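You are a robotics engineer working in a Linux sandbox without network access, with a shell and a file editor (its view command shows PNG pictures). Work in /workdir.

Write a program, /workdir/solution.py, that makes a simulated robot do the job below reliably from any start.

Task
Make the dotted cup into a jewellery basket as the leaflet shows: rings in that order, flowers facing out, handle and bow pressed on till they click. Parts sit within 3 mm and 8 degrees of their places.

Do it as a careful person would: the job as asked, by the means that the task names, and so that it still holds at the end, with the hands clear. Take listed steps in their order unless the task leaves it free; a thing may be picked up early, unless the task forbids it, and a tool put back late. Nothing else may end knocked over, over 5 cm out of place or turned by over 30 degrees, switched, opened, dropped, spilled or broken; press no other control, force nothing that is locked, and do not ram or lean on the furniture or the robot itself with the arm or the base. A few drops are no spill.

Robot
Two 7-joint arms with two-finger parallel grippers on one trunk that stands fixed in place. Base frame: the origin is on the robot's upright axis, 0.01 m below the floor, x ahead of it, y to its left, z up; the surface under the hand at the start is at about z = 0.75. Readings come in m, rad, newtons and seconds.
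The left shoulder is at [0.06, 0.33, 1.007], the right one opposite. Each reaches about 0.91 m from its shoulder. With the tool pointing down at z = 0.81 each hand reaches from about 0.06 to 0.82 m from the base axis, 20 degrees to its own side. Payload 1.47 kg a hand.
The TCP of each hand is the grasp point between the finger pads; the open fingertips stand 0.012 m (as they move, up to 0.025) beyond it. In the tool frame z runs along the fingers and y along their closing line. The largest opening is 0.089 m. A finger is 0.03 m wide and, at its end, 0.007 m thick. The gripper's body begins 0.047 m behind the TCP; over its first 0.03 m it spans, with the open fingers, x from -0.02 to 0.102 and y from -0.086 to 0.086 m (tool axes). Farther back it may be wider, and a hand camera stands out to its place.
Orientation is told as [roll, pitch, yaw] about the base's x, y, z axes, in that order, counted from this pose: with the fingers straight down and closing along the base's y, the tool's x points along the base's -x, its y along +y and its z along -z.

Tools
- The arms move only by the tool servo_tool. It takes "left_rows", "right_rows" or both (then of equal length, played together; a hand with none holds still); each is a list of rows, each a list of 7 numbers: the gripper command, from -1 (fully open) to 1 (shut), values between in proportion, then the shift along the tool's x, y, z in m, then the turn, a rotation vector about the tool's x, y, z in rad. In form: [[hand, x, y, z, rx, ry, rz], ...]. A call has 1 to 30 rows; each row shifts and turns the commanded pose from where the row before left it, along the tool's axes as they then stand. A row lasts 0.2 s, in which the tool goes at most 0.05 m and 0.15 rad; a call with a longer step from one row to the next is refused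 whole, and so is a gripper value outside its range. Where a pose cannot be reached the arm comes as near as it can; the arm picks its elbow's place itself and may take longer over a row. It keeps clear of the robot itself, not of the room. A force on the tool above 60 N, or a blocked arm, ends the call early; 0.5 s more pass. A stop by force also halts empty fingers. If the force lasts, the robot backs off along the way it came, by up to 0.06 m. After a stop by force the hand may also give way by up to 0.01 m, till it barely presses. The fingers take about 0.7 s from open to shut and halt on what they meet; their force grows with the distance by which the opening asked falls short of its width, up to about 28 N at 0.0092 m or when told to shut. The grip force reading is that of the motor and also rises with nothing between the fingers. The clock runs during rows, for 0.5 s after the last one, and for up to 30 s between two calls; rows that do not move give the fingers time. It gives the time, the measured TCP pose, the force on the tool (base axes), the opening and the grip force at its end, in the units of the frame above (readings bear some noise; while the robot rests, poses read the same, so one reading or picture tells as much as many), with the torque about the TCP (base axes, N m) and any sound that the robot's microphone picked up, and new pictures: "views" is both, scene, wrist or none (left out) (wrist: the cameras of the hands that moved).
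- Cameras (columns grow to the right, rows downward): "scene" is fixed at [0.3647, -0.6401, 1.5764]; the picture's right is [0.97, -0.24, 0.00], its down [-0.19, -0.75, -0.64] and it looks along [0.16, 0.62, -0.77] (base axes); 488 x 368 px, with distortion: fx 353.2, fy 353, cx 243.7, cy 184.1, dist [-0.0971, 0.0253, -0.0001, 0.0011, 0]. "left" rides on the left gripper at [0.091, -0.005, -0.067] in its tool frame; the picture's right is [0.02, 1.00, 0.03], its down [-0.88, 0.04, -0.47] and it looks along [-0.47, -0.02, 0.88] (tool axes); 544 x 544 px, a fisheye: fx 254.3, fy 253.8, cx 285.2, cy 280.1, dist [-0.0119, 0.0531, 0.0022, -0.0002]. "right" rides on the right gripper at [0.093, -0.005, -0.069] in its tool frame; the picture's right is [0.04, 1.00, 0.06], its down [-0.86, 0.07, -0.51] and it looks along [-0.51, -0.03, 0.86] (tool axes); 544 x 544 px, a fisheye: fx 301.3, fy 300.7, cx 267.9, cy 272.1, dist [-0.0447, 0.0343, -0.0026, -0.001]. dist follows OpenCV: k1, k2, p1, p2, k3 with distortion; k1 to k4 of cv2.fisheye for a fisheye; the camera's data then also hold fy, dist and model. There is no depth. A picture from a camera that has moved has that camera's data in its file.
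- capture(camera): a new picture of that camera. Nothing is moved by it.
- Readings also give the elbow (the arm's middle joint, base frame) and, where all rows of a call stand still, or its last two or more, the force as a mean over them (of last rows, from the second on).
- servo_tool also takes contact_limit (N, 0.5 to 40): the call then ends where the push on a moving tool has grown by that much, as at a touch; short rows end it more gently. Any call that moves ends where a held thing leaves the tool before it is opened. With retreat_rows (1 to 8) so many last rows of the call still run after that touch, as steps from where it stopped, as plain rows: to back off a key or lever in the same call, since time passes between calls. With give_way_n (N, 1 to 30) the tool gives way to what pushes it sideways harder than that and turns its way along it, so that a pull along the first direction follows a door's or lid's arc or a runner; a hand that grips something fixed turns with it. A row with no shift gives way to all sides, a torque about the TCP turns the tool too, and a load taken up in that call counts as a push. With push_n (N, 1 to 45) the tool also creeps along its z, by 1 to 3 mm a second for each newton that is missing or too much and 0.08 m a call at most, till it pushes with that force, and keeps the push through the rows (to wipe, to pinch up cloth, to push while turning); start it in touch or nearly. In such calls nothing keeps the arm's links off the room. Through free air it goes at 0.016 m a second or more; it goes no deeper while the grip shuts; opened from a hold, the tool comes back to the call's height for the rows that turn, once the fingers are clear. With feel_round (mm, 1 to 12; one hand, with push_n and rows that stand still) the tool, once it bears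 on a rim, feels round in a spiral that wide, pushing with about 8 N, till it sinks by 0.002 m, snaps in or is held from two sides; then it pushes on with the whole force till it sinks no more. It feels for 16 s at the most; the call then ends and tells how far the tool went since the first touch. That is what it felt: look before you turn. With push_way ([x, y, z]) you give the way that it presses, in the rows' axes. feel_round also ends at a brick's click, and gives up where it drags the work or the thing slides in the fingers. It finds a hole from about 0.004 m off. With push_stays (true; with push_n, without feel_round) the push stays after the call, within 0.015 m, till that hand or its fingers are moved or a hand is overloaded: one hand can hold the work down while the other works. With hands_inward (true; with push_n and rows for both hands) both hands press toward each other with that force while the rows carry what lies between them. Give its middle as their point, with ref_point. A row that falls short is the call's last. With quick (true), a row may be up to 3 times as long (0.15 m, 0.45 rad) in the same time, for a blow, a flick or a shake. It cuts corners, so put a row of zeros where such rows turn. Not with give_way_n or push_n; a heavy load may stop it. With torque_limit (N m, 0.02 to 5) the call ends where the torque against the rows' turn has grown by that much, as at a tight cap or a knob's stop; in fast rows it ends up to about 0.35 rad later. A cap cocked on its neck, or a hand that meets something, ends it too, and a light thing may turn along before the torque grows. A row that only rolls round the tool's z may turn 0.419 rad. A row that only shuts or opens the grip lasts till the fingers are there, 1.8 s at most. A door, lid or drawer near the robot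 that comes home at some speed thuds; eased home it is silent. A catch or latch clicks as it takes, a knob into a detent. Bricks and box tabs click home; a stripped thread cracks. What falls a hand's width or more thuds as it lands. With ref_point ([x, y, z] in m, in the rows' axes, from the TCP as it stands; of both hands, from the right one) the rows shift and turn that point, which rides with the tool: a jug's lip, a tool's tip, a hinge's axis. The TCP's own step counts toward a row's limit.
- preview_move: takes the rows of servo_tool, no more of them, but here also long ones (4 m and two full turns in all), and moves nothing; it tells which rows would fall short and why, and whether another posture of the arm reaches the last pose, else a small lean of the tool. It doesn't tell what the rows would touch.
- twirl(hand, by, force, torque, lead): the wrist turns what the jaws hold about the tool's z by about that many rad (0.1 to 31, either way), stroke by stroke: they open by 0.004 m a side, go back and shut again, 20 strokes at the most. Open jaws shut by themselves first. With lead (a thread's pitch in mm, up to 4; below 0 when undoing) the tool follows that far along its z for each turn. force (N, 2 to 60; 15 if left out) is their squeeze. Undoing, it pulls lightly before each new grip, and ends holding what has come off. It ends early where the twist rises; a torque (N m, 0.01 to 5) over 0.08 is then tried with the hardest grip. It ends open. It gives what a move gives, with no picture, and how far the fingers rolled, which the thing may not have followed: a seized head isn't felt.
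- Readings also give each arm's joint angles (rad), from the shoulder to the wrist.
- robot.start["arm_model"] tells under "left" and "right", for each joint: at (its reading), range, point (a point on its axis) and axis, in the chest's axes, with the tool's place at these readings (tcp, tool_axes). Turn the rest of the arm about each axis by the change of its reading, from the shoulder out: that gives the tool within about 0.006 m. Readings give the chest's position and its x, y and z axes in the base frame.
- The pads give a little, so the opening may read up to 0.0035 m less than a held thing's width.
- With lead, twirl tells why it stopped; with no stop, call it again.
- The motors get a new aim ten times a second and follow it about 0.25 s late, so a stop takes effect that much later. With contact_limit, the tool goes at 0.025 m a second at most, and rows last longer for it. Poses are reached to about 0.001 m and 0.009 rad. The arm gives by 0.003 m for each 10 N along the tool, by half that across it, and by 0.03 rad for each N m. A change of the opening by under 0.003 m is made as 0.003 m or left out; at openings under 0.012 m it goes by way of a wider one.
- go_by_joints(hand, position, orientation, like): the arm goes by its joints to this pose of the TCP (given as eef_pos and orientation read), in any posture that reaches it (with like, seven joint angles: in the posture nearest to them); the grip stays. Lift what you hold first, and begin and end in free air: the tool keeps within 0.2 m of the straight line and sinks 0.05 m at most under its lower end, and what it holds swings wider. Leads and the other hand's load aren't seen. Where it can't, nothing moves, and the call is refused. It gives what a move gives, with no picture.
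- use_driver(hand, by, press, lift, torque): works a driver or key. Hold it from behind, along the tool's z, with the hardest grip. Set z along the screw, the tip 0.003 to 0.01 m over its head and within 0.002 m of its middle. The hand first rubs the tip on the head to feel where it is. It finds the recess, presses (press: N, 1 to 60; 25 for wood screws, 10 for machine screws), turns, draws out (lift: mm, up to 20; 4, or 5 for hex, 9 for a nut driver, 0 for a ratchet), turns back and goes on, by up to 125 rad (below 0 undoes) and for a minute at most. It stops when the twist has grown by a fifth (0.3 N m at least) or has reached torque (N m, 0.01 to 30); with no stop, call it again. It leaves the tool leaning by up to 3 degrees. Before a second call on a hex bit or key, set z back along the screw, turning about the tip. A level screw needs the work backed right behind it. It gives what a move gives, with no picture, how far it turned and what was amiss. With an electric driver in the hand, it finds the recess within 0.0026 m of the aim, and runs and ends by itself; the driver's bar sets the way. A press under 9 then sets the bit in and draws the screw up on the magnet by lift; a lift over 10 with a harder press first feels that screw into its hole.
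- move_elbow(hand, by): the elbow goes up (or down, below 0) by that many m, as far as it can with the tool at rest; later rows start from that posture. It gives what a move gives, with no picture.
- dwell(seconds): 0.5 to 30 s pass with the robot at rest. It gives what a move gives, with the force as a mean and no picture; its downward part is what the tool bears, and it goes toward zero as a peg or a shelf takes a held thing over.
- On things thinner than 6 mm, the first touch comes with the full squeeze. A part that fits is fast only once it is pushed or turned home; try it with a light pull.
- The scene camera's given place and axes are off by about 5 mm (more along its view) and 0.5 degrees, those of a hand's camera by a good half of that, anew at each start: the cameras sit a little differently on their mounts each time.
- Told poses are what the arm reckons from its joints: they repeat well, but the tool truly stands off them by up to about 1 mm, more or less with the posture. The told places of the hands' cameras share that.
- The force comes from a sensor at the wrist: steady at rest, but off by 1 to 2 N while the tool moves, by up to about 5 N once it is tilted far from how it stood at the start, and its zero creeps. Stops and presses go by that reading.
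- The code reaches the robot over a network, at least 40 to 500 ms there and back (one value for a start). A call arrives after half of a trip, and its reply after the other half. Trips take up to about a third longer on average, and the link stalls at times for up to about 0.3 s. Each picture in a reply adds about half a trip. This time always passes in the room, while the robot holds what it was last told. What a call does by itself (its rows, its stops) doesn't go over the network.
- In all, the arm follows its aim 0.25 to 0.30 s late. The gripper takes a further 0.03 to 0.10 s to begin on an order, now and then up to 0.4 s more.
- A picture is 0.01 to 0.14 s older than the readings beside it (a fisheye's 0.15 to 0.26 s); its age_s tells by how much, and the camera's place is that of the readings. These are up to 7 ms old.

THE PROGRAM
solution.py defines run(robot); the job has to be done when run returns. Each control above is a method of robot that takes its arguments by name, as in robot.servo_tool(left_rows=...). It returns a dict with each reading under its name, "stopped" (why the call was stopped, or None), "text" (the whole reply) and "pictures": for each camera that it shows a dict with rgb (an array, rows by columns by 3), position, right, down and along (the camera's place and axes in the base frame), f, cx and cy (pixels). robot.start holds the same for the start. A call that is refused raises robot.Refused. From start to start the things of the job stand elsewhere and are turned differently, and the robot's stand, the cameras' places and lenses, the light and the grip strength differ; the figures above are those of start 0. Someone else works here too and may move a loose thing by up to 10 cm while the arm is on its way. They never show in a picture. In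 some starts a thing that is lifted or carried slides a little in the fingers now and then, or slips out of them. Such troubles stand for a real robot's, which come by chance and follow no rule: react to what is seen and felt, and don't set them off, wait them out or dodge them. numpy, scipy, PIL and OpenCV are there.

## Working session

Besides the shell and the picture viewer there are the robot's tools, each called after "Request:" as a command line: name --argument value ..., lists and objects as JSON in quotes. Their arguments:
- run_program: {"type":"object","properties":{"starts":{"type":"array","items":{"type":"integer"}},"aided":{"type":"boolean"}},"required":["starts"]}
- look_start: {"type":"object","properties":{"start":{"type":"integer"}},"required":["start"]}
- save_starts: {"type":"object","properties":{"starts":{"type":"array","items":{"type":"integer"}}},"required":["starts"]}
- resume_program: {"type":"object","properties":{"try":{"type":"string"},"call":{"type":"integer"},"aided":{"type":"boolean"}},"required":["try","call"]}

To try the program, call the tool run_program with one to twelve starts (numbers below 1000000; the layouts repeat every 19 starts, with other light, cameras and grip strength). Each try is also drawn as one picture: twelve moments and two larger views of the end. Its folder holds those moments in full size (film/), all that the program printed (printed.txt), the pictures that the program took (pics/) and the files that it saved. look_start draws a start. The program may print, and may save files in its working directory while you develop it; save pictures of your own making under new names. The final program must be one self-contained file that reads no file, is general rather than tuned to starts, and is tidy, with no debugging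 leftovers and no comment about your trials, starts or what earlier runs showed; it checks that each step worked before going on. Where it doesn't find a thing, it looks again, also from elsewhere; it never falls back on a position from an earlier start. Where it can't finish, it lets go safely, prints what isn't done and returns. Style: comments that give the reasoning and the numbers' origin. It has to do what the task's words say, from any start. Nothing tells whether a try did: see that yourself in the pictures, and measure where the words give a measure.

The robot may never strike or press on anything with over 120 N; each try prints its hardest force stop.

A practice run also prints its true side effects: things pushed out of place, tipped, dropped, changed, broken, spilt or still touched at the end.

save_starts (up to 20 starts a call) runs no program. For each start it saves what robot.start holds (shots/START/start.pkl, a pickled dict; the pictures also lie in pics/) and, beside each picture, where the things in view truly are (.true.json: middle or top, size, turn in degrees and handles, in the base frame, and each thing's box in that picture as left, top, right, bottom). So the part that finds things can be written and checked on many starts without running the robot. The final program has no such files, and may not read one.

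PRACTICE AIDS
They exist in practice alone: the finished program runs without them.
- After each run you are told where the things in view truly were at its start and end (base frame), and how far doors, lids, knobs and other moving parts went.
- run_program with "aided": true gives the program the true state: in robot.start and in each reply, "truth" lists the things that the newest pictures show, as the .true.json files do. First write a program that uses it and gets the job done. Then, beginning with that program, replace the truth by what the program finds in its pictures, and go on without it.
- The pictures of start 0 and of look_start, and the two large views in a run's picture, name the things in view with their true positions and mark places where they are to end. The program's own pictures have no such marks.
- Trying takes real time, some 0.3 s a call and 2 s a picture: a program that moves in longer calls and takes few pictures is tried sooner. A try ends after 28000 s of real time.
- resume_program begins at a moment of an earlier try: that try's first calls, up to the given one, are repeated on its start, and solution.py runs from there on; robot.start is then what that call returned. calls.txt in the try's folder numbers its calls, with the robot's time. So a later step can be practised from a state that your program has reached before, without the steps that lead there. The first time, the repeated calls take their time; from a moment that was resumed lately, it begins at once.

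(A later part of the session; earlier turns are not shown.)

```bash
cd /workdir && cat src/10_geometry.py src/20_models.py
```

```text
import collections
import contextlib
import functools
import itertools

import cv2
import numpy as np
from scipy.spatial import ConvexHull, cKDTree
from scipy.spatial.transform import Rotation

MM, DEG = 1e-3, np.pi / 180
X, Y, Z = np.eye(3)


# ---------------------------------------------------------------- poses (4 x 4 matrices)

def unit(v):
    v = np.asarray(v, float)
    return v / (np.linalg.norm(v, axis=-1, keepdims=True) + 1e-12)


def rigid(axes, place=(0, 0, 0)):
    pose = np.eye(4)
    pose[:3, :3], pose[:3, 3] = axes, place
    return pose


def shift(by):
    return rigid(np.eye(3), by)


def turn(rotvec):
    return rigid(cv2.Rodrigues(np.asarray(rotvec, float))[0])


def inverse(pose):
    return rigid(pose[:3, :3].T, -pose[:3, 3] @ pose[:3, :3])


def carry(pose, points):
    return np.asarray(points) @ pose[:3, :3].T + pose[:3, 3]


def rotvec(pose):
    return Rotation.from_matrix(pose[:3, :3]).as_rotvec()


def frame(z, x, place=(0, 0, 0)):
    """The pose with this z axis whose x axis comes nearest to the given one."""
    z = unit(z)
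    y = unit(np.cross(z, x))
    return rigid(np.array([np.cross(y, z), y, z]).T, place)


def apart(a, b):
    """Distance and angle between two poses."""
    cosine = (np.trace(a[:3, :3].T @ b[:3, :3]) - 1) / 2
    return np.linalg.norm(a[:3, 3] - b[:3, 3]), np.arccos(np.clip(cosine, -1, 1))


def heading(v):
    return np.arctan2(v[1], v[0])


def wrap(angle, period=2 * np.pi):
    return (angle + period / 2) % period - period / 2


# ---------------------------------------------------------------- shapes

# For each colour, a mix of log red, green and blue that is higher on it than on what is around.
TINGES = dict(white=(-0.6, 0, 1), black=(-1, 0, 0), red=(1, -1, 0), blue=(-1, 0, 1),
              yellow=(0, 1, -1), paper=(0, 0, 1))


def box(x, y, z):
    """Corners of a box; each extent is (low, high), or one number for -n to n."""
    spans = [(-s, s) if np.isscalar(s) else s for s in (x, y, z)]
    return np.array(list(itertools.product(*spans)), float)


def circle(radius, z, at=(0, 0), count=24):
    a = np.arange(count) * 2 * np.pi / count
    return np.c_[at[0] + radius * np.cos(a), at[1] + radius * np.sin(a), np.full(count, z)]


def lathe(*profile, at=(0, 0), count=24):
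    """Corners of a turned piece, from (radius, height) pairs."""
    return np.vstack([circle(r, z, at, count) for r, z in profile])


def spread(a, b, gap):
    """Middles of pieces no longer than gap along the segments a-b, and each one's segment."""
    counts = np.ceil(np.linalg.norm(b - a, axis=1) / gap - 1e-9).astype(int)
    which = np.repeat(np.arange(len(a)), counts)
    along = (np.concatenate([np.arange(n) for n in counts]) + 0.5)[:, None]
    steps = (b - a)[which] / counts[which, None]
    return a[which] + along * steps, steps, which


class Piece:
    """A convex piece, given by its corners in mm. One that isn't drawn only hides and blocks."""

    def __init__(self, corners, colour='', drawn=True):
        self.corners, self.colour, self.drawn = corners * MM, colour, drawn
        self.hull = ConvexHull(self.corners)
        self.planes = np.unique(self.hull.equations.round(6), axis=0)

    def bare(self, rows, pieces):
        """Leaves out the points that are buried in other pieces, or on a seam within one colour."""
        for other in pieces:
            if other is not self and other.drawn:
                outside = (rows[:, 0] @ other.planes[:, :3].T + other.planes[:, 3]).max(1)
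                rows = rows[outside > (0.02 if other.colour == self.colour else -0.02) * MM]
        return rows

    def edges(self, gap):
        """Bits of edge: middle, extent, the normals of the two faces, the way out, the tinge."""
        hull, normals = self.hull, self.hull.equations[:, :3]
        face, side = np.nonzero(hull.neighbors > np.arange(len(normals))[:, None])
        one, other = normals[face], normals[hull.neighbors[face, side]]
        real = (one * other).sum(1) < 0.9999
        ends = [self.corners[hull.simplices[face, (side + k) % 3]][real] for k in (1, 2)]
        points, steps, which = spread(*ends, gap)
        one, other = one[real][which], other[real][which]
        tinge = np.broadcast_to(TINGES.get(self.colour, 0), points.shape)
        return np.stack([points, steps, one, other, one + other, tinge], 1)

    def skin(self, gap):
        """Points strewn over the faces, with their normals."""
        a, b, c = self.corners[self.hull.simplices].transpose(1, 0, 2)
        area = np.cumsum(np.linalg.norm(np.cross(b - a, c - a), axis=1)) / 2
        k = np.arange(int(area[-1] / gap ** 2) + 1) + 0.5
        face = np.searchsorted(area, k / len(k) * area[-1])
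        u, v = np.sqrt(k * 0.7549 % 1)[:, None], (k * 0.5698 % 1)[:, None]  # an even sequence
        points = a[face] * (1 - u) + b[face] * u * (1 - v) + c[face] * u * v
        return np.stack([points, self.hull.equations[face, :3]], 1)


def brim(radius, z, colour, hole, at=(0, 0), count=24):
    """The edge of a level round face, or of a hole in one, in the form of Piece.edges."""
    points = circle(radius, z, at, count) * MM
    out = circle(1, 0, count=count)
    fields = (points, np.cross(Z, out) * radius * MM * 2 * np.pi / count, Z, 0,
              -out if hole else out, TINGES.get(colour, 0))
    return np.stack([np.broadcast_to(field, points.shape) for field in fields], 1)


class Shape:
    """A union of convex pieces: what the cameras look for and the planner keeps clear of."""

    def __init__(self, pieces, marks=(), gap=1.5 * MM):
        self.pieces, self.planes = pieces, np.vstack([p.planes for p in pieces])
        self.starts = np.cumsum([0] + [len(p.planes) for p in pieces[:-1]])
        self.corners = np.vstack([p.corners for p in pieces])
        self.middle = (self.corners.min(0) + self.corners.max(0)) / 2
        self.radius = np.linalg.norm(self.corners - self.middle, axis=1).max()
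        edges, skin, colours = list(marks), [], []
        for piece in pieces:
            if piece.drawn:
                edges.append(piece.bare(piece.edges(gap), pieces))
            skin.append(piece.bare(piece.skin(gap if piece.drawn else 2 * gap), pieces))
            colours += [piece.colour] * len(skin[-1])
        self.edges, self.skin, self.colours = np.vstack(edges), np.vstack(skin), np.array(colours)
        # Faces that meet at under 50 degrees are facets of a round surface: no line shows there.
        self.sharp = (self.edges[:, 2] * self.edges[:, 3]).sum(1) < np.cos(50 * DEG)
        self.cloud = np.vstack([self.corners, self.skin[::3, 0]])
        self.core = self.skin[::5, 0] - 1.2 * MM * self.skin[::5, 1]

    def distance(self, points):
        """Roughly (never too much) how far the points lie from the nearest piece."""
        heights = points @ self.planes[:, :3].T + self.planes[:, 3]
        return np.maximum.reduceat(heights, self.starts, 1).min(1)

    def hides(self, points, eye, margin):
        """Which of the lines from the points to the eye pass through a piece grown by margin."""
        planes = self.planes.astype(np.float32)
        heights = points.astype(np.float32) @ planes[:, :3].T + (planes[:, 3] - np.float32(margin))
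        climb = (eye - points).astype(np.float32) @ planes[:, :3].T
        crossing = -heights / np.where(climb == 0, np.float32(1e-12), climb)
        enter = np.maximum.reduceat(np.where(climb < 0, crossing, 0), self.starts, 1)
        leave = np.minimum.reduceat(np.where(climb >= 0, crossing, 1), self.starts, 1)
        return (np.maximum(enter, 0) < np.minimum(leave, 1)).any(1)


class Body:
    """A shape of some size at some pose in the base frame."""

    def __init__(self, shape, pose, size=1.0, name=''):
        self.shape, self.pose, self.size, self.name = shape, pose, size, name
        self.match = 0.0  # how well it agreed with the pictures in which it was found

    def at(self, pose):
        return Body(self.shape, pose, self.size, self.name)

    def outward(self, points):
        return carry(self.pose, np.asarray(points) * self.size)

    def inward(self, points):
        return carry(inverse(self.pose), points) / self.size

    @property
    def middle(self):
        return self.outward(self.shape.middle)

    @property
    def radius(self):
        return self.shape.radius * self.size

    @property
    def bottom(self):
        return self.outward(self.shape.corners)[:, 2].min()

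    def distance(self, points):
        return self.shape.distance(self.inward(points)) * self.size

    def hides(self, points, eye, margin):
        rays, middle = unit(points - eye), self.middle - eye
        near = middle @ middle - (rays @ middle) ** 2 < (self.radius + 2 * MM) ** 2
        hidden = np.zeros(len(points), bool)
        if near.any():
            hidden[near] = self.shape.hides(self.inward(points[near]), self.inward(eye), margin)
        return hidden


# ---------------------------------------------------------------- the things, in mm
# Measured in close-up pictures. The whole kit shares one size factor near 1, which is read off
# the cup. Every part has z up as it sits in the finished basket, and x along the handle.

CUP_HEIGHT, CUP_RADIUS, CUP_FOOT, CUP_WALL, CUP_FLOOR = 50.8, 39.0, 34.2, 1.2, 4.8
SOCKET_AT, SOCKET_RADIUS, SOCKET_BORE, SOCKET_DEPTH = 32.45, 5.15, 3.7, 21.0
POST_HEIGHT, POST_RADIUS, DISC_HEIGHT, DISC_RADIUS = 48.0, 7.0, 4.0, 26.8
RING_HEIGHT, RING_RADIUS, RING_BORE = 6.0, 11.2, 8.8
PEG_LENGTH, PEG_SLOT = 32.0, 16.2
ROD_RADIUS, HANDLE_HEIGHT, CLIP_DEPTH = 2.35, 88.1, 5.5  # the last two up to the rod's middle
BOARD_HEIGHT, STUD_HEIGHT = 5.0, 13.0
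# Fixed on the two boards: studs for the rings on one; the handle's block and three fins on the other.
STUDS = [(0, -10), (70, -10), (0, -80), (70, -80)]
BLOCK, FINS = (-40, 30), [(60, -50), (0, -80), (-70, -80)]
SHEET = shift(Z * 4) @ turn(-X * 30 * DEG)  # the leaflet leans back
# Where on the sheet steps 3 to 6 each show their ring in a small box.
ICONS = [(90.5, 0, 262), (191, 0, 262), (-111.5, 0, 174.3), (-10.5, 0, 174.3)]


def cup_shape(*handle):
    outside = np.array([[CUP_FOOT, 0], [CUP_RADIUS, CUP_HEIGHT]])
    wall = lathe(*outside, *outside - (CUP_WALL, 0)).reshape(4, 24, 3)
    pieces = [Piece(wall[:, [k - 1, k]].reshape(-1, 3), drawn=False) for k in range(24)]
    pieces.append(Piece(lathe((CUP_FOOT - 0.5, 0), (CUP_FOOT - 0.5, CUP_FLOOR)), drawn=False))
    # The red outside gives the outline, all but the rim, whose top is white.
    outline = Piece(lathe(*outside, count=72), 'red').edges(3 * MM)
    marks = [outline[outline[:, 0, 2] < (CUP_HEIGHT - 0.1) * MM],
             brim(CUP_RADIUS, CUP_HEIGHT, 'white', False, count=72),
             brim(CUP_RADIUS - CUP_WALL, CUP_HEIGHT, 'white', True, count=72)]
    for at in ((-SOCKET_AT, 0), (SOCKET_AT, 0)):
        pieces.append(Piece(lathe((3.5, 25), (SOCKET_RADIUS, CUP_HEIGHT), at=at, count=8), drawn=False))
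        marks += [brim(SOCKET_RADIUS, CUP_HEIGHT, 'white', False, at, 16),
                  brim(SOCKET_BORE, CUP_HEIGHT, 'white', True, at, 16)]
    pieces += [Piece(p.corners / MM + Z * (CUP_HEIGHT - SOCKET_DEPTH), p.colour) for p in handle]
    return Shape(pieces, marks, 3 * MM)


def post_shape():
    disc = lathe((DISC_RADIUS, 0), (DISC_RADIUS, DISC_HEIGHT), count=48)
    stem = lathe((POST_RADIUS, DISC_HEIGHT), (POST_RADIUS, 40), (3.5, POST_HEIGHT))
    return Shape([Piece(disc, 'blue'), Piece(stem, 'wood')], gap=2 * MM)


def ring_shape():
    band = lathe((RING_RADIUS, 0), (RING_RADIUS, RING_HEIGHT), count=32)
    return Shape([Piece(band)], [brim(RING_BORE, RING_HEIGHT, '', True, count=32)], 2.3 * MM)


def slab(discs, back, front, bevel=0.0, count=12):
    """Corners of a plate in the x-z plane that spans the discs (x, z, radius)."""
    layers = [lathe((r - bevel, back), (r, back + bevel), (r, front - bevel), (r - bevel, front),
                    at=(x, z), count=count) for x, z, r in discs]
    return np.vstack(layers)[:, [0, 2, 1]]


def prongs(half_width, gap, mouth, outside, lead, length, colour):
    """The two sides of a slot that opens downward; gap, mouth and outside are half widths."""
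    one = np.vstack([box(half_width, (gap, outside), (lead, length)),
                     box(half_width, (mouth, outside), (0, lead))])
    return [Piece(one * (1, side, 1), colour) for side in (-1, 1)]


def peg_shape(colour):
    """The origin is in the mouth of the slot, and the flower faces along y."""
    petals = [slab([(x, z, 4.2)], 3.8, 6.6) for x, z, _ in circle(6.9, 0, (0, 14.2), 6)]
    return Shape([Piece(box(3.85, 3.7, (PEG_SLOT, PEG_LENGTH)), 'wood'),
                  *prongs(4.05, 1.4, 3.2, 3.8, 3, PEG_SLOT, 'wood'),
                  *[Piece(petal, colour) for petal in petals],
                  Piece(slab([(0, 14.2, 3.3)], 3.8, 7.6), drawn=False)], gap=1.4 * MM)


def handle_shape():
    """The origin lies between the tips of the legs; the middle two lengths are the white band."""
    half = np.array([(SOCKET_AT, 0, 1), (SOCKET_AT, 0, 29), (33.3, 0, 34), (34.7, 0, 40),
                     (35.8, 0, 46), (35.9, 0, 52), (34.5, 0, 60), (31.7, 0, 67.5), (27.9, 0, 74.6),
                     (22.5, 0, 80.8), (15.5, 0, 85.2), (7.7, 0, 87.3), (0, 0, HANDLE_HEIGHT)])
    line = np.vstack([half, half[-2::-1] * (-1, 1, 1)])
    ways = unit(np.diff(line, axis=0))
    ways = np.vstack([ways[:1], ways[1:] + ways[:-1], ways[-1:]])
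    hoops = [carry(frame(way, Y, at), circle(ROD_RADIUS, 0, count=12)) for at, way in zip(line, ways)]
    return Shape([Piece(np.vstack(pair), 'band' if np.vstack(pair)[:, 2].mean() > 87 else 'red')
                  for pair in zip(hoops, hoops[1:])], gap=2.5 * MM)


def bow_shape(colour):
    """The origin is in the mouth of the clip."""
    wing = slab([(18.4, 18.5, 4.5), (18.4, 10.5, 4.5), (2, 14.5, 1.9)], -4.05, 4.05, 1, 16)
    knot = slab([(x, z, 2) for x in (-3, 3) for z in (10, 16.3)], -5.2, 5.2, 1.2, 16)
    return Shape([Piece(corners, colour) for corners in (wing, wing * (-1, 1, 1), knot)]
                 + prongs(5.05, 2.85, 4.15, 5.55, 4.3, 8, colour), gap=1.4 * MM)


def board_shape(*fittings):
    plate = Piece(box(120, 130, (0, BOARD_HEIGHT)), 'board')
    return Shape([plate] + [Piece(corners + (*at, BOARD_HEIGHT), 'wood')
                            for corners, places in fittings for at in places], gap=3 * MM)


def leaflet_shape():
    """The origin is under the middle of the sheet's lower edge; y points away from the reader."""
    across, up = np.meshgrid(np.linspace(-210, 210, 9), np.linspace(2, 302, 7))
    sheet = carry(SHEET, [(u, v, w) for u, w in zip(across.flat, up.flat) for v in (0, 0.3)])
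    stand = np.vstack([sheet + (0, 1, -1), box(210, (1, 193), (0, 1))])
    return Shape([Piece(sheet), Piece(stand * (0.99, 1, 0.99), drawn=False)], gap=10 * MM)


def fingertip(opening):
    """How far the fingertips stand beyond the TCP; the fingers swing on links of 55 mm."""
    return np.sqrt((55 * MM) ** 2 - (opening / 2 - 8.94 * MM) ** 2) - 30.04 * MM


def rounded(half, y, z, radius):
    """A plate across x and z whose two far corners are rounded."""
    arc = [(half - radius + radius * np.cos(a), z[1] - radius + radius * np.sin(a))
           for a in np.linspace(0, np.pi / 2, 4)] + [(half, z[0])]
    return np.array([(side * u, level, v) for u, v in arc for side in (-1, 1) for level in y])


@functools.lru_cache(None)
def hand_shape(opening_mm):
    """The gripper in its tool frame. Only pads, plates and bosses are exact enough to be drawn."""
    finger = [(rounded(14.6, (0, 1.5), (-38.2, -0.8), 2.7), True),
              (rounded(16.7, (1.5, 6.45), (-39, 0), 4.5), True),
              (rounded(9, (6.45, 13.1), (-41, -9.7), 4), True),
              (np.vstack([box(17.5, (4, 17), (-53, -39.5)), box(14, (20, 32), (-68, -55))]), False),
              (box(14, (20, 63 - 0.24 * opening_mm), (-85, -55)), False)]
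    place = (0, 0.503 * opening_mm, fingertip(opening_mm * MM) / MM)
    pieces = [Piece((corners + place) * (1, side, 1), 'black', drawn)
              for corners, drawn in finger for side in (-1, 1)]
    housing = np.vstack([box(25, 50, (-48, -47)), box(38, 53, (-150, -110))])
    plug, camera = box((-55, 0), 18, (-127, -88)), box((74, 112), 19, (-106, -80))
    return Shape(pieces + [Piece(c, drawn=False) for c in (housing, plug, camera)], gap=3 * MM)


CUP, POST, HANDLE, BOW, LEAFLET = 'cup', 'ring post', 'handle', 'bow', 'leaflet'
WHITE_PEG, YELLOW_PEG = PEGS = 'white flower peg', 'yellow flower peg'
RINGS = 'gold ring', 'silver ring', 'red stone ring', 'blue stone ring'
RING_BOARD, TRIM_BOARD = BOARDS = 'ring board', 'trim board'
SHAPES = {CUP: cup_shape(), POST: post_shape(), HANDLE: handle_shape(), BOW: bow_shape('white'),
          WHITE_PEG: peg_shape('white'), YELLOW_PEG: peg_shape('yellow'),
          **dict.fromkeys(RINGS, ring_shape()), LEAFLET: leaflet_shape(),
          RING_BOARD: board_shape((lathe((RING_RADIUS, 0), (RING_RADIUS, 8)), STUDS),
                                  (lathe((6, 8), (6, 13)), STUDS)),
          TRIM_BOARD: board_shape((box(42, 8, (0, 16)), [BLOCK]), (box(12, 2.2, (0, 15.7)), FINS[:1]),
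                                  (box(12, 6, (0, 3.6)), FINS[1:]), (box(12, 1, (3.6, 21.7)), FINS[1:]))}
# Held up or on the basket, the pale parts show their shaded sides: their colour is no guide then.
ALOFT = {**SHAPES, BOW: bow_shape(''), **dict.fromkeys(PEGS, peg_shape(''))}
CUP_WITH_HANDLE = cup_shape(*SHAPES[HANDLE].pieces)
```

```bash
cd /workdir && cat src/30_vision.py src/40_finding.py
```

```text
# ---------------------------------------------------------------- pictures

def blur(image, by):
    return cv2.GaussianBlur(image, (0, 0), by)


class View:
    """A picture of a hand camera (a fisheye), with the camera's pose and the picture's edges."""

    def __init__(self, picture, fix=np.eye(4), screens=()):
        told = frame(picture['along'], picture['right'], picture['position'])
        self.pose, self.screens = told @ fix, list(screens)
        self.focal = np.array([picture['f'], picture['fy']])
        self.centre = np.array([picture['cx'], picture['cy']])
        self.lens = np.r_[np.asarray(picture['dist'])[::-1], 1]
        self.raw = np.ascontiguousarray(picture['rgb'], np.uint8)
        self.rgb = blur(self.raw.astype(np.float32), 0.6)

    @property
    def eye(self):
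        return self.pose[:3, 3]

    def slopes(self):
        """The colours' slopes to the right and downward, and the level they are set against."""
        return (cv2.Scharr(self.rgb, cv2.CV_32F, 1, 0) / 32, cv2.Scharr(self.rgb, cv2.CV_32F, 0, 1) / 32,
                blur(self.rgb, 3) + 30)

    def grain(self):
        """Which way the edges run, as cosine and sine of twice the angle; near 0 where none is."""
        right, down = (slope / self.slopes[2] for slope in self.slopes[:2])
        uu, vv, uv = (right ** 2).sum(2), (down ** 2).sum(2), (right * down).sum(2)
        norm = cv2.dilate(uu + vv, np.ones((5, 5))) + 0.03 ** 2
        return blur(np.dstack([(uu - vv) / norm, 2 * uv / norm]), 0.8)

    def bustle(self):
        """How strongly edges cross nearby: high on small things, low on wood grain and long edges."""
        right, down = (slope / self.slopes[2] for slope in self.slopes[:2])
        uu, vv, uv = (blur(a.sum(2), 3) for a in (right ** 2, down ** 2, right * down))
        weaker = (uu + vv - np.hypot(uu - vv, 2 * uv)) / 2
        return np.sqrt(np.maximum(weaker - np.median(weaker), 0))

    def tinge(self, colour, pixels):
        return np.log(self.sample(self.rgb, pixels) + 12) @ TINGES[colour]

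    def project(self, points):
        q = carry(inverse(self.pose), points)
        across = np.hypot(q[..., 0], q[..., 1]) + 1e-12
        angle = np.minimum(np.arctan2(across, q[..., 2]), 1.5)
        stretch = angle * np.polyval(self.lens, angle ** 2) / across
        return q[..., :2] * stretch[..., None] * self.focal + self.centre

    def rays(self, pixels):
        flat = (np.asarray(pixels, float) - self.centre) / self.focal
        angles = np.linspace(0, 1.5, 300)
        angle = np.interp(np.linalg.norm(flat, axis=-1, keepdims=True),
                          angles * np.polyval(self.lens, angles ** 2), angles)
        return np.concatenate([unit(flat) * np.sin(angle), np.cos(angle)], -1) @ self.pose[:3, :3].T

    def inside(self, pixels, rim=4):
        """Within the frame and within the lens's circle, whose radius is 0.59 of the frame."""
        side = self.raw.shape[0]
        off = np.abs(pixels - side / 2)
        return (off.max(-1) < side / 2 - rim) & (np.linalg.norm(off, axis=-1) < 0.56 * side - rim)

    @staticmethod
    def sample(image, pixels):
        grid = np.asarray(pixels, np.float32)
        out = grid if not grid.size else cv2.remap(image, grid.reshape(len(grid), -1, 2), None, cv2.INTER_LINEAR)
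        return out.reshape(grid.shape[:-1] + image.shape[2:])

    def clear(self, points, body, others):
        """Which of the body's points can be seen."""
        seen = self.inside(self.project(points))
        for other in dict.fromkeys([body, *others, *self.screens]):
            margin = -0.15 * MM if other is body else 0.3 * MM
            seen[seen] = ~other.hides(points[seen], self.eye, margin)
        return seen

    def unexplained(self, bodies):
        """A mask of the picture without the hands and these bodies."""
        mask = self.inside(np.indices(self.raw.shape[:2]).T).astype(np.float32, 'C')
        for body in [*bodies, *self.screens]:
            for piece in body.shape.pieces:
                corners = body.outward(piece.corners)
                if piece.colour != 'board' and ((corners - self.eye) @ self.pose[:3, 2]).max() > 0.02:
                    cv2.fillConvexPoly(mask, cv2.convexHull(self.project(corners).astype(np.int32)), 0)
        return cv2.erode(mask, np.ones((7, 7)))

    def outline(self, body, others=()):
        """The body's visible edges: points, pixels, outward normals, lengths in pixels, tinges."""
        edges = body.shape.edges
        facing = np.einsum('nkd,nd->nk', edges[:, 2:4], body.inward(self.eye) - edges[:, 0]) > 0
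        rim = facing[:, 0] != facing[:, 1]
        keep = np.nonzero(rim | (facing[:, 0] & body.shape.sharp))[0]
        keep = keep[self.clear(body.outward(edges[keep, 0]), body, others)]
        edges, rim = edges[keep], rim[keep]
        points = body.outward(edges[:, 0])
        pixels = self.project(points)
        along = self.project(body.outward(edges[:, 0] + edges[:, 1])) - pixels
        out = self.project(body.outward(edges[:, 0] + edges[:, 4] * 0.1 * MM)) - pixels
        normals = unit(along)[:, ::-1] * (1, -1)
        normals *= np.sign((normals * out).sum(1, keepdims=True))
        # A crease between two faces in view often shows faintly or not at all: it counts half.
        lengths = np.linalg.norm(along, axis=1) * np.where(rim, 1, 0.5)
        return points, pixels, normals, lengths, edges[:, 5] * rim[:, None]

    def nearest_edges(self, pixels, normals, tinges, reach):
        """How far along each normal the likeliest edge of the picture lies, and how clear it is."""
        steps = np.arange(-np.ceil(2 * reach) - 1, np.ceil(2 * reach) + 1.1, 0.5)
        line = pixels[:, None] + steps[:, None] * normals[:, None]
        level = self.sample(self.slopes[2], pixels)[:, None]
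        right, down = (self.sample(slope, line) / level for slope in self.slopes[:2])
        u, v = normals.T[..., None, None]
        across, along = right * u + down * v, right * v - down * u
        slope = np.sqrt(np.maximum((across ** 2).sum(2) - 2 * (along ** 2).sum(2), 0))
        before, at, after = slope[:, :-4], slope[:, 2:-2], slope[:, 4:]
        peak = (at >= slope[:, 1:-3]) & (at > slope[:, 3:-1]) & (at > before) & (at > after)
        wrong_way = (across[:, 2:-2] * tinges[:, None]).sum(2) > 0
        clearness = peak * at ** 2 / (at ** 2 + 0.03 ** 2) * np.where(wrong_way, 0.1, 1)
        best = (clearness * at ** 0.3 * np.exp(-0.5 * (steps[2:-2] / reach) ** 2)).argmax(1)
        before, at, after, clearness = (a[np.arange(len(best)), best]
                                        for a in (before, at, after, clearness))
        bend = np.maximum(2 * at - before - after, 1e-6)
        return steps[best + 2] + np.clip((after - before) / (2 * bend), -0.5, 0.5), clearness


def fit(views, loose, fixed=(), slack=0.3 * MM, mount=None, reaches=(4, 3, 2, 1.5, 1, 1)):
    """Moves bodies till their edges lie on those of the pictures; gives each one's matched share.

    loose maps each body to the ways in which it may be off (see leeway). Each picture may have
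    been taken about slack away from its told place, as the arm stands off its readings. With
    mount, a leeway in the camera's axes, the camera is moved on its bracket as well, and the
    hand's own fingers serve as landmarks.
    """
    bodies = list(loose)
    ways = list(loose.values()) + [leeway(slack, 0)] * len(views)
    ways.append(leeway(0, 0) if mount is None else mount)
    ends = np.cumsum([0] + [way.shape[1] for way in ways])
    # Each way as a map from all the unknowns, which are in units of their expected spread.
    ways = [np.pad(way, ((0, 0), (a, ends[-1] - b))) for way, a, b in zip(ways, ends, ends[1:])]
    body_ways, view_ways, mount_way = dict(zip(bodies, ways)), ways[len(bodies):-1], ways[-1]
    total, shares = np.zeros(ends[-1]), np.zeros(len(bodies) + 1)
    for reach in reaches:
        found = []
        for view, view_way in zip(views, view_ways):
            for number, body in enumerate(bodies + ([] if mount is None else view.screens[:1])):
                points, pixels, normals, length, tinges = view.outline(body, bodies + list(fixed))
                if not len(points):
                    continue
                moved = view.project(points[:, None] + 1e-5 * np.eye(3)) - pixels[:, None]
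                pull = np.einsum('nkd,nd->nk', moved, normals) / 1e-5
                axes, arm = view.pose[:3, :3], points - body.middle
                rows = -pull @ view_way[:3]
                rows -= np.c_[pull @ axes, np.cross(points - view.eye, pull) @ axes] @ mount_way[:6]
                if body in loose:
                    rows += np.c_[pull, np.cross(arm, pull), (arm * pull).sum(1)] @ body_ways[body]
                found.append((rows, *view.nearest_edges(pixels, normals, tinges, reach), length,
                              np.full(len(rows), number)))
        if not found:
            break
        rows, gaps, clearness, lengths, owners = (np.concatenate(a) for a in zip(*found))
        step = np.zeros(len(total))
        for _ in range(4):
            # Each 8 px of edge is taken as one reading good to half a pixel; strays fade out.
            trust = clearness * lengths / 2 * (reach / (reach ** 2 + (gaps - rows @ step) ** 2)) ** 2
            step = np.linalg.solve((rows.T * trust) @ rows + np.eye(len(total)),
                                   rows.T @ (trust * gaps) - total)
        total += step
        for body, way in body_ways.items():
            by, middle = way @ step, body.middle
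            body.pose, body.size = turn(by[3:6]) @ body.pose, body.size * (1 + by[6])
            body.pose = shift(middle + by[:3] - body.middle) @ body.pose
        by = mount_way @ step
        for view, way in zip(views, view_ways):
            view.pose = shift(way[:3] @ step) @ view.pose @ shift(by[:3]) @ turn(by[3:6])
        matched = clearness * lengths * np.exp(-0.5 * (gaps - rows @ step) ** 2)
        shares = (np.bincount(owners, matched, len(shares))
                  / (np.bincount(owners, lengths, len(shares)) + 5))
    for view, way in zip(views, view_ways):
        view.off = way[:3] @ total
        view.pose = shift(-view.off) @ view.pose
    return shares


def leeway(place, angle, size=0.0, axes=np.eye(4)):
    """How far a body may be off along and about the given axes, and in size: one column each."""
    ways = np.diag(np.r_[np.broadcast_to(place, 3), np.broadcast_to(angle, 3), size])
    ways[:3], ways[3:6] = axes[:3, :3] @ ways[:3], axes[:3, :3] @ ways[3:6]
    return ways[:, ways.any(0)]


# ---------------------------------------------------------------- finding things in pictures

# How each thing may rest: which way is down in its own axes, and after how many degrees of turn
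# about the vertical it looks the same again (0: it is round).
RESTS = {CUP: [(-Z, 180)], POST: [(-Z, 0), (X + 0.53 * Z, 360)], HANDLE: [(-Z, 180), (Y, 360)],
         BOW: [(Y, 360), (-Z, 180), (Z, 180), (X, 360)], **dict.fromkeys(RINGS, [(-Z, 0)]),
         **dict.fromkeys(PEGS, [(down, 360) for down in (Y, -Z, -Y, Z, X - Y, -X - Y)])}
COLOURS = {POST: 'blue', HANDLE: 'red', BOW: 'white', WHITE_PEG: 'white', YELLOW_PEG: 'yellow'}
CELL = 3 * MM
GROUND = np.dstack(np.mgrid[0.21:1:CELL, -0.85:0.7:CELL, :1])  # the table top, as far as the arms reach


def resting(name, spot, size):
    """The thing in all its resting poses, turned in steps that move its far end by 4 mm."""
    shape, bodies = SHAPES[name], []
    for down, period in RESTS[name]:
        lie = inverse(frame(-down, X if abs(down[0]) < 0.9 else Z))
        for yaw in np.linspace(0, period * DEG, int(period * DEG * shape.radius / (4 * MM)) + 1, False):
            body = Body(shape, turn(Z * yaw) @ lie, size, name)
            bodies.append(body.at(shift(spot - np.r_[body.middle[:2], body.bottom]) @ body.pose))
    return bodies


def colour_contrast(views, body, others):
    """How well the body's coloured parts stand out in that colour from all around: -1 to 1."""
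    colour, contrasts = COLOURS[body.name], []
    points = body.outward(body.shape.skin[body.shape.colours == colour, 0])
    for view in views:
        own = view.project(points[view.clear(points, body, others)])
        if len(own) > 10:
            gap = 1 + 1.5 * MM * view.focal[0] / np.linalg.norm(body.middle - view.eye)
            around = (own[:, None] + circle(2 * gap, 0, count=6)[:, :2]).reshape(-1, 2)
            around = around[cKDTree(own).query(around)[0] > gap]
            on, off = view.tinge(colour, own), view.tinge(colour, around)
            contrasts.append(np.tanh((on[:, None] - off) / 0.2).mean())
    return np.mean(contrasts) if contrasts else 0


def weigh(views, body, play, others=(), reaches=(3, 2, 1.5, 1, 1)):
    """Fits the body and notes its match.

    That is the share of its edges that are seen, less if its colour is off or it would be sunk
    in another body. A thing in plain view gets 0.6 to 0.9, a chance likeness seldom over 0.5.
    """
    body.match = fit(views, {body: play}, others, 0.5 * MM, reaches=reaches)[0]
    if body.name in COLOURS and COLOURS[body.name] in body.shape.colours:
        body.match -= 0.5 * max(0.5 - colour_contrast(views, body, others), 0)
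    core = body.outward(body.shape.core)
    if any((other.distance(core) < 0).mean() > 0.5 for other in others if other.name):
        body.match -= 0.4
    return body.match


def seek(views, guesses, span, rises, play, others=(), keep=14):
    """The best fit among the guesses, each slid by up to span and raised by each of the rises."""
    pixel = min(np.linalg.norm(guesses[0].middle - view.eye) / view.focal[0] for view in views)
    steps = np.linspace(-span, span, int(span / pixel) + 1)
    offsets = np.array(list(itertools.product(steps, steps, rises, [1])), np.float32)
    ranked = []
    for guess in guesses:
        score, length = np.zeros(len(offsets)), 20
        for view in views:
            points, pixels, normals, lengths, _ = view.outline(guess)
            if len(points):
                moves = (view.project(points + MM * np.eye(3)[:, None]) - pixels) / MM
                slid = offsets @ np.vstack([moves, pixels[None]]).reshape(4, -1).astype(np.float32)
                grain = view.sample(view.grain, slid.reshape(len(offsets), -1, 2))
                u, v = normals.T
                wanted = np.c_[u * u - v * v, 2 * u * v] * lengths[:, None]
                score += grain.reshape(len(offsets), -1) @ wanted.ravel().astype(np.float32)
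                length += lengths.sum()
        slid = guess.at(shift(offsets[score.argmax(), :3]) @ guess.pose)
        ranked.append((-score.max() / length ** 0.7, slid))
    best = [body for _, body in sorted(ranked, key=lambda pair: pair[0])[:keep]]
    return max(best, key=lambda body: weigh(views, body, play, others))


def nearest(views, point, count=3):
    """The nearest views that show this point."""
    showing = [view for view in views if view.inside(view.project(point), 25)
               and not any(hand.hides(point[None], view.eye, 3 * MM) for hand in view.screens)]
    return sorted(showing or views, key=lambda view: np.linalg.norm(view.eye - point))[:count]


class Chart:
    """Where on the table the views show something besides the known bodies."""

    def __init__(self, views, table, known):
        self.ground, total, weights = GROUND + Z * table, 0, 0.1
        points = self.ground + Z * 12 * MM
        for view in views:
            pixels = view.project(points)
            weight = (0.3 / np.maximum(np.linalg.norm(points - view.eye, axis=2), 0.25)) ** 4
            weight *= view.sample(view.unexplained(known), pixels)
            total, weights = total + weight * view.sample(view.bustle, pixels), weights + weight
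        self.cells = (total / weights).astype(np.float32)

    def spots(self, radius, count):
        """The likeliest places for a thing of this radius."""
        cells = blur(self.cells, radius / 2.5 / CELL) - blur(self.cells, (radius + 0.02) / CELL)
        tops = (cells == cv2.dilate(cells, np.ones((5, 5)))) & (cells > 0.004)
        return list(self.ground[tops][np.argsort(-cells[tops])[:count]])

    def poses(self, marks, count=12):
        """The likeliest poses for a thing that shows at these places in its own frame."""
        poses = [shift(spot) @ turn(Z * yaw * DEG) @ shift(-mark) for spot in self.spots(0.012, 25)
                 for mark in marks for yaw in range(0, 360, 3)]
        places = np.array([carry(pose, [*marks, (0, 0, 0)]) for pose in poses])
        cells = View.sample(blur(self.cells, 2), (places[:, :-1] - GROUND[0, 0])[..., 1::-1] / CELL)
        scores, best = np.sqrt(np.minimum(cells, 0.06)).sum(1) + 0.5 * cells.sum(1), []
        for _ in range(count):
            best.append(poses[scores.argmax()])
            scores[np.abs(places - places[scores.argmax()]).max((1, 2)) < 0.03] = 0
        return best

    def heaps(self):
        """Whatever else is large, as blocks 0.1 m high to keep clear of."""
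        solid = cv2.morphologyEx(np.uint8(blur(self.cells, 3) > 0.015), cv2.MORPH_OPEN, np.ones((19, 19)))
        outlines = cv2.findContours(solid, cv2.RETR_EXTERNAL, cv2.CHAIN_APPROX_SIMPLE)[0]
        feet = [self.ground[line[:, 0, 1], line[:, 0, 0]] / MM for line in outlines]
        return [Body(Shape([Piece(np.vstack([foot, foot + Z * 100]))], gap=0.02), np.eye(4)) for foot in feet]


def find_leaflet(views, table):
    """Tries the sheet all over the table: just inside its edge it is whiter than just outside."""
    shape = SHAPES[LEAFLET]
    edge = shape.edges[::8, 0]
    inward = unit(edge.mean(0) - edge) * 0.018
    places, offers = GROUND[150::5, 60:-40:5].reshape(-1, 3) + Z * table, []
    for yaw in np.arange(-134, -45, 4) * DEG:
        sides = [carry(turn(Z * yaw), edge + way) + places[:, None] for way in (inward, -inward)]
        scores = 0
        for view in views:
            inner, outer = (view.project(points) for points in sides)
            step = view.tinge('paper', inner) - view.tinge('paper', outer)
            scores = scores + (np.clip(step, -0.4, 0.4) * view.inside(inner) * view.inside(outer)).sum(1)
        offers.append((-scores.max(), yaw, places[scores.argmax()]))
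    guesses = [Body(shape, shift(place) @ turn(Z * yaw), 1, LEAFLET) for _, yaw, place in sorted(offers)[:5]]
    play = leeway(0.02, (0, 0, 4 * DEG))
    return max(guesses, key=lambda body: weigh(views, body, play, reaches=(9, 7, 5, 4, 3, 2, 1, 1)))


def name_rings(samples):
    """Names four rings from the (view, points) that show each, by comparing them with one another."""
    red, yellow = ([np.concatenate([view.tinge(colour, view.project(points)) for view, points in ring])
                    for ring in samples] for colour in ('red', 'yellow'))
    traits = np.array([(y.mean(), np.percentile(r, 95), -np.percentile(r, 5)) for r, y in zip(red, yellow)])
    # The columns: golden, has red spots, has blue spots. The red stones are set in gold.
    likeness = traits @ np.array([(0.3, 0, 0), (-0.3, 0, 0), (0.3, 1, 0), (-0.3, 0, 1)]).T
    best = max(itertools.permutations(range(4)), key=lambda order: likeness[range(4), order].sum())
    return [RINGS[k] for k in best]


def read_ring_order(views, leaflet):
    patch = np.array([(7 * np.sin(a), 0, up - 3.5 * np.cos(a))  # the ring's front, with the stones
                      for a in np.linspace(-1.3, 1.3, 21) for up in (-2, -1, 0)])
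    icons = [leaflet.outward(carry(SHEET, patch + at) * MM) for at in ICONS]
    return name_rings([[(view, icon) for view in nearest(views, icon[0], 2)] for icon in icons])


def find_cup(views, table, known):
    """The first thing found, with its size and the table's height still open."""
    play, cups = leeway(4 * MM, (0, 0, 4 * DEG), 0.03), []
    for spot in Chart(views, table, known).spots(0.05, 5):
        near = nearest(views, spot, 4)
        sizes = [resting(CUP, spot, size)[0] for size in (0.92, 0.98, 1.04, 1.1)]
        cup = seek(near, sizes, 0.02, np.linspace(-9, 9, 7) * MM, play)
        cups.append(seek(near, resting(CUP, cup.pose[:3, 3], cup.size), 0, [0], play, keep=6))
    return max(cups, key=lambda cup: cup.match, default=None)


def find_board(views, name, chart, size):
    marks = STUDS if name == RING_BOARD else FINS + [np.add(BLOCK, (end, 0)) for end in (-35, 35)]
    play, boards = leeway((5 * MM, 5 * MM, 0), (0, 0, 3 * DEG)), []
    for pose in chart.poses(np.pad(marks, ((0, 0), (0, 1))) * MM * size):
        guesses = [Body(SHAPES[name], pose @ turn(Z * k * DEG), size, name) for k in (-4, -2, 0, 2, 4)]
        boards.append(seek(nearest(views, pose[:3, 3]), guesses, 0.012, [0], play, keep=1))
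    return max(boards, key=lambda board: board.match)


def find_part(views, name, spot, size, known):
    """The part's best fit near this spot: on the table, on a board or its edge, or in its holder."""
    rises = np.array([0, 2.5, BOARD_HEIGHT] + [STUD_HEIGHT] * (name in RINGS) + [8] * (name == HANDLE))
    play = leeway((2 * MM, 2 * MM, MM), (3 * DEG, 3 * DEG, 8 * DEG))
    others = [body for body in known if body.distance(spot[None])[0] < 0.08]
    span = 6 * MM + 0.3 * SHAPES[name].radius
    return seek(nearest(views, spot), resting(name, spot, size), span, rises * MM * size, play, others)
```

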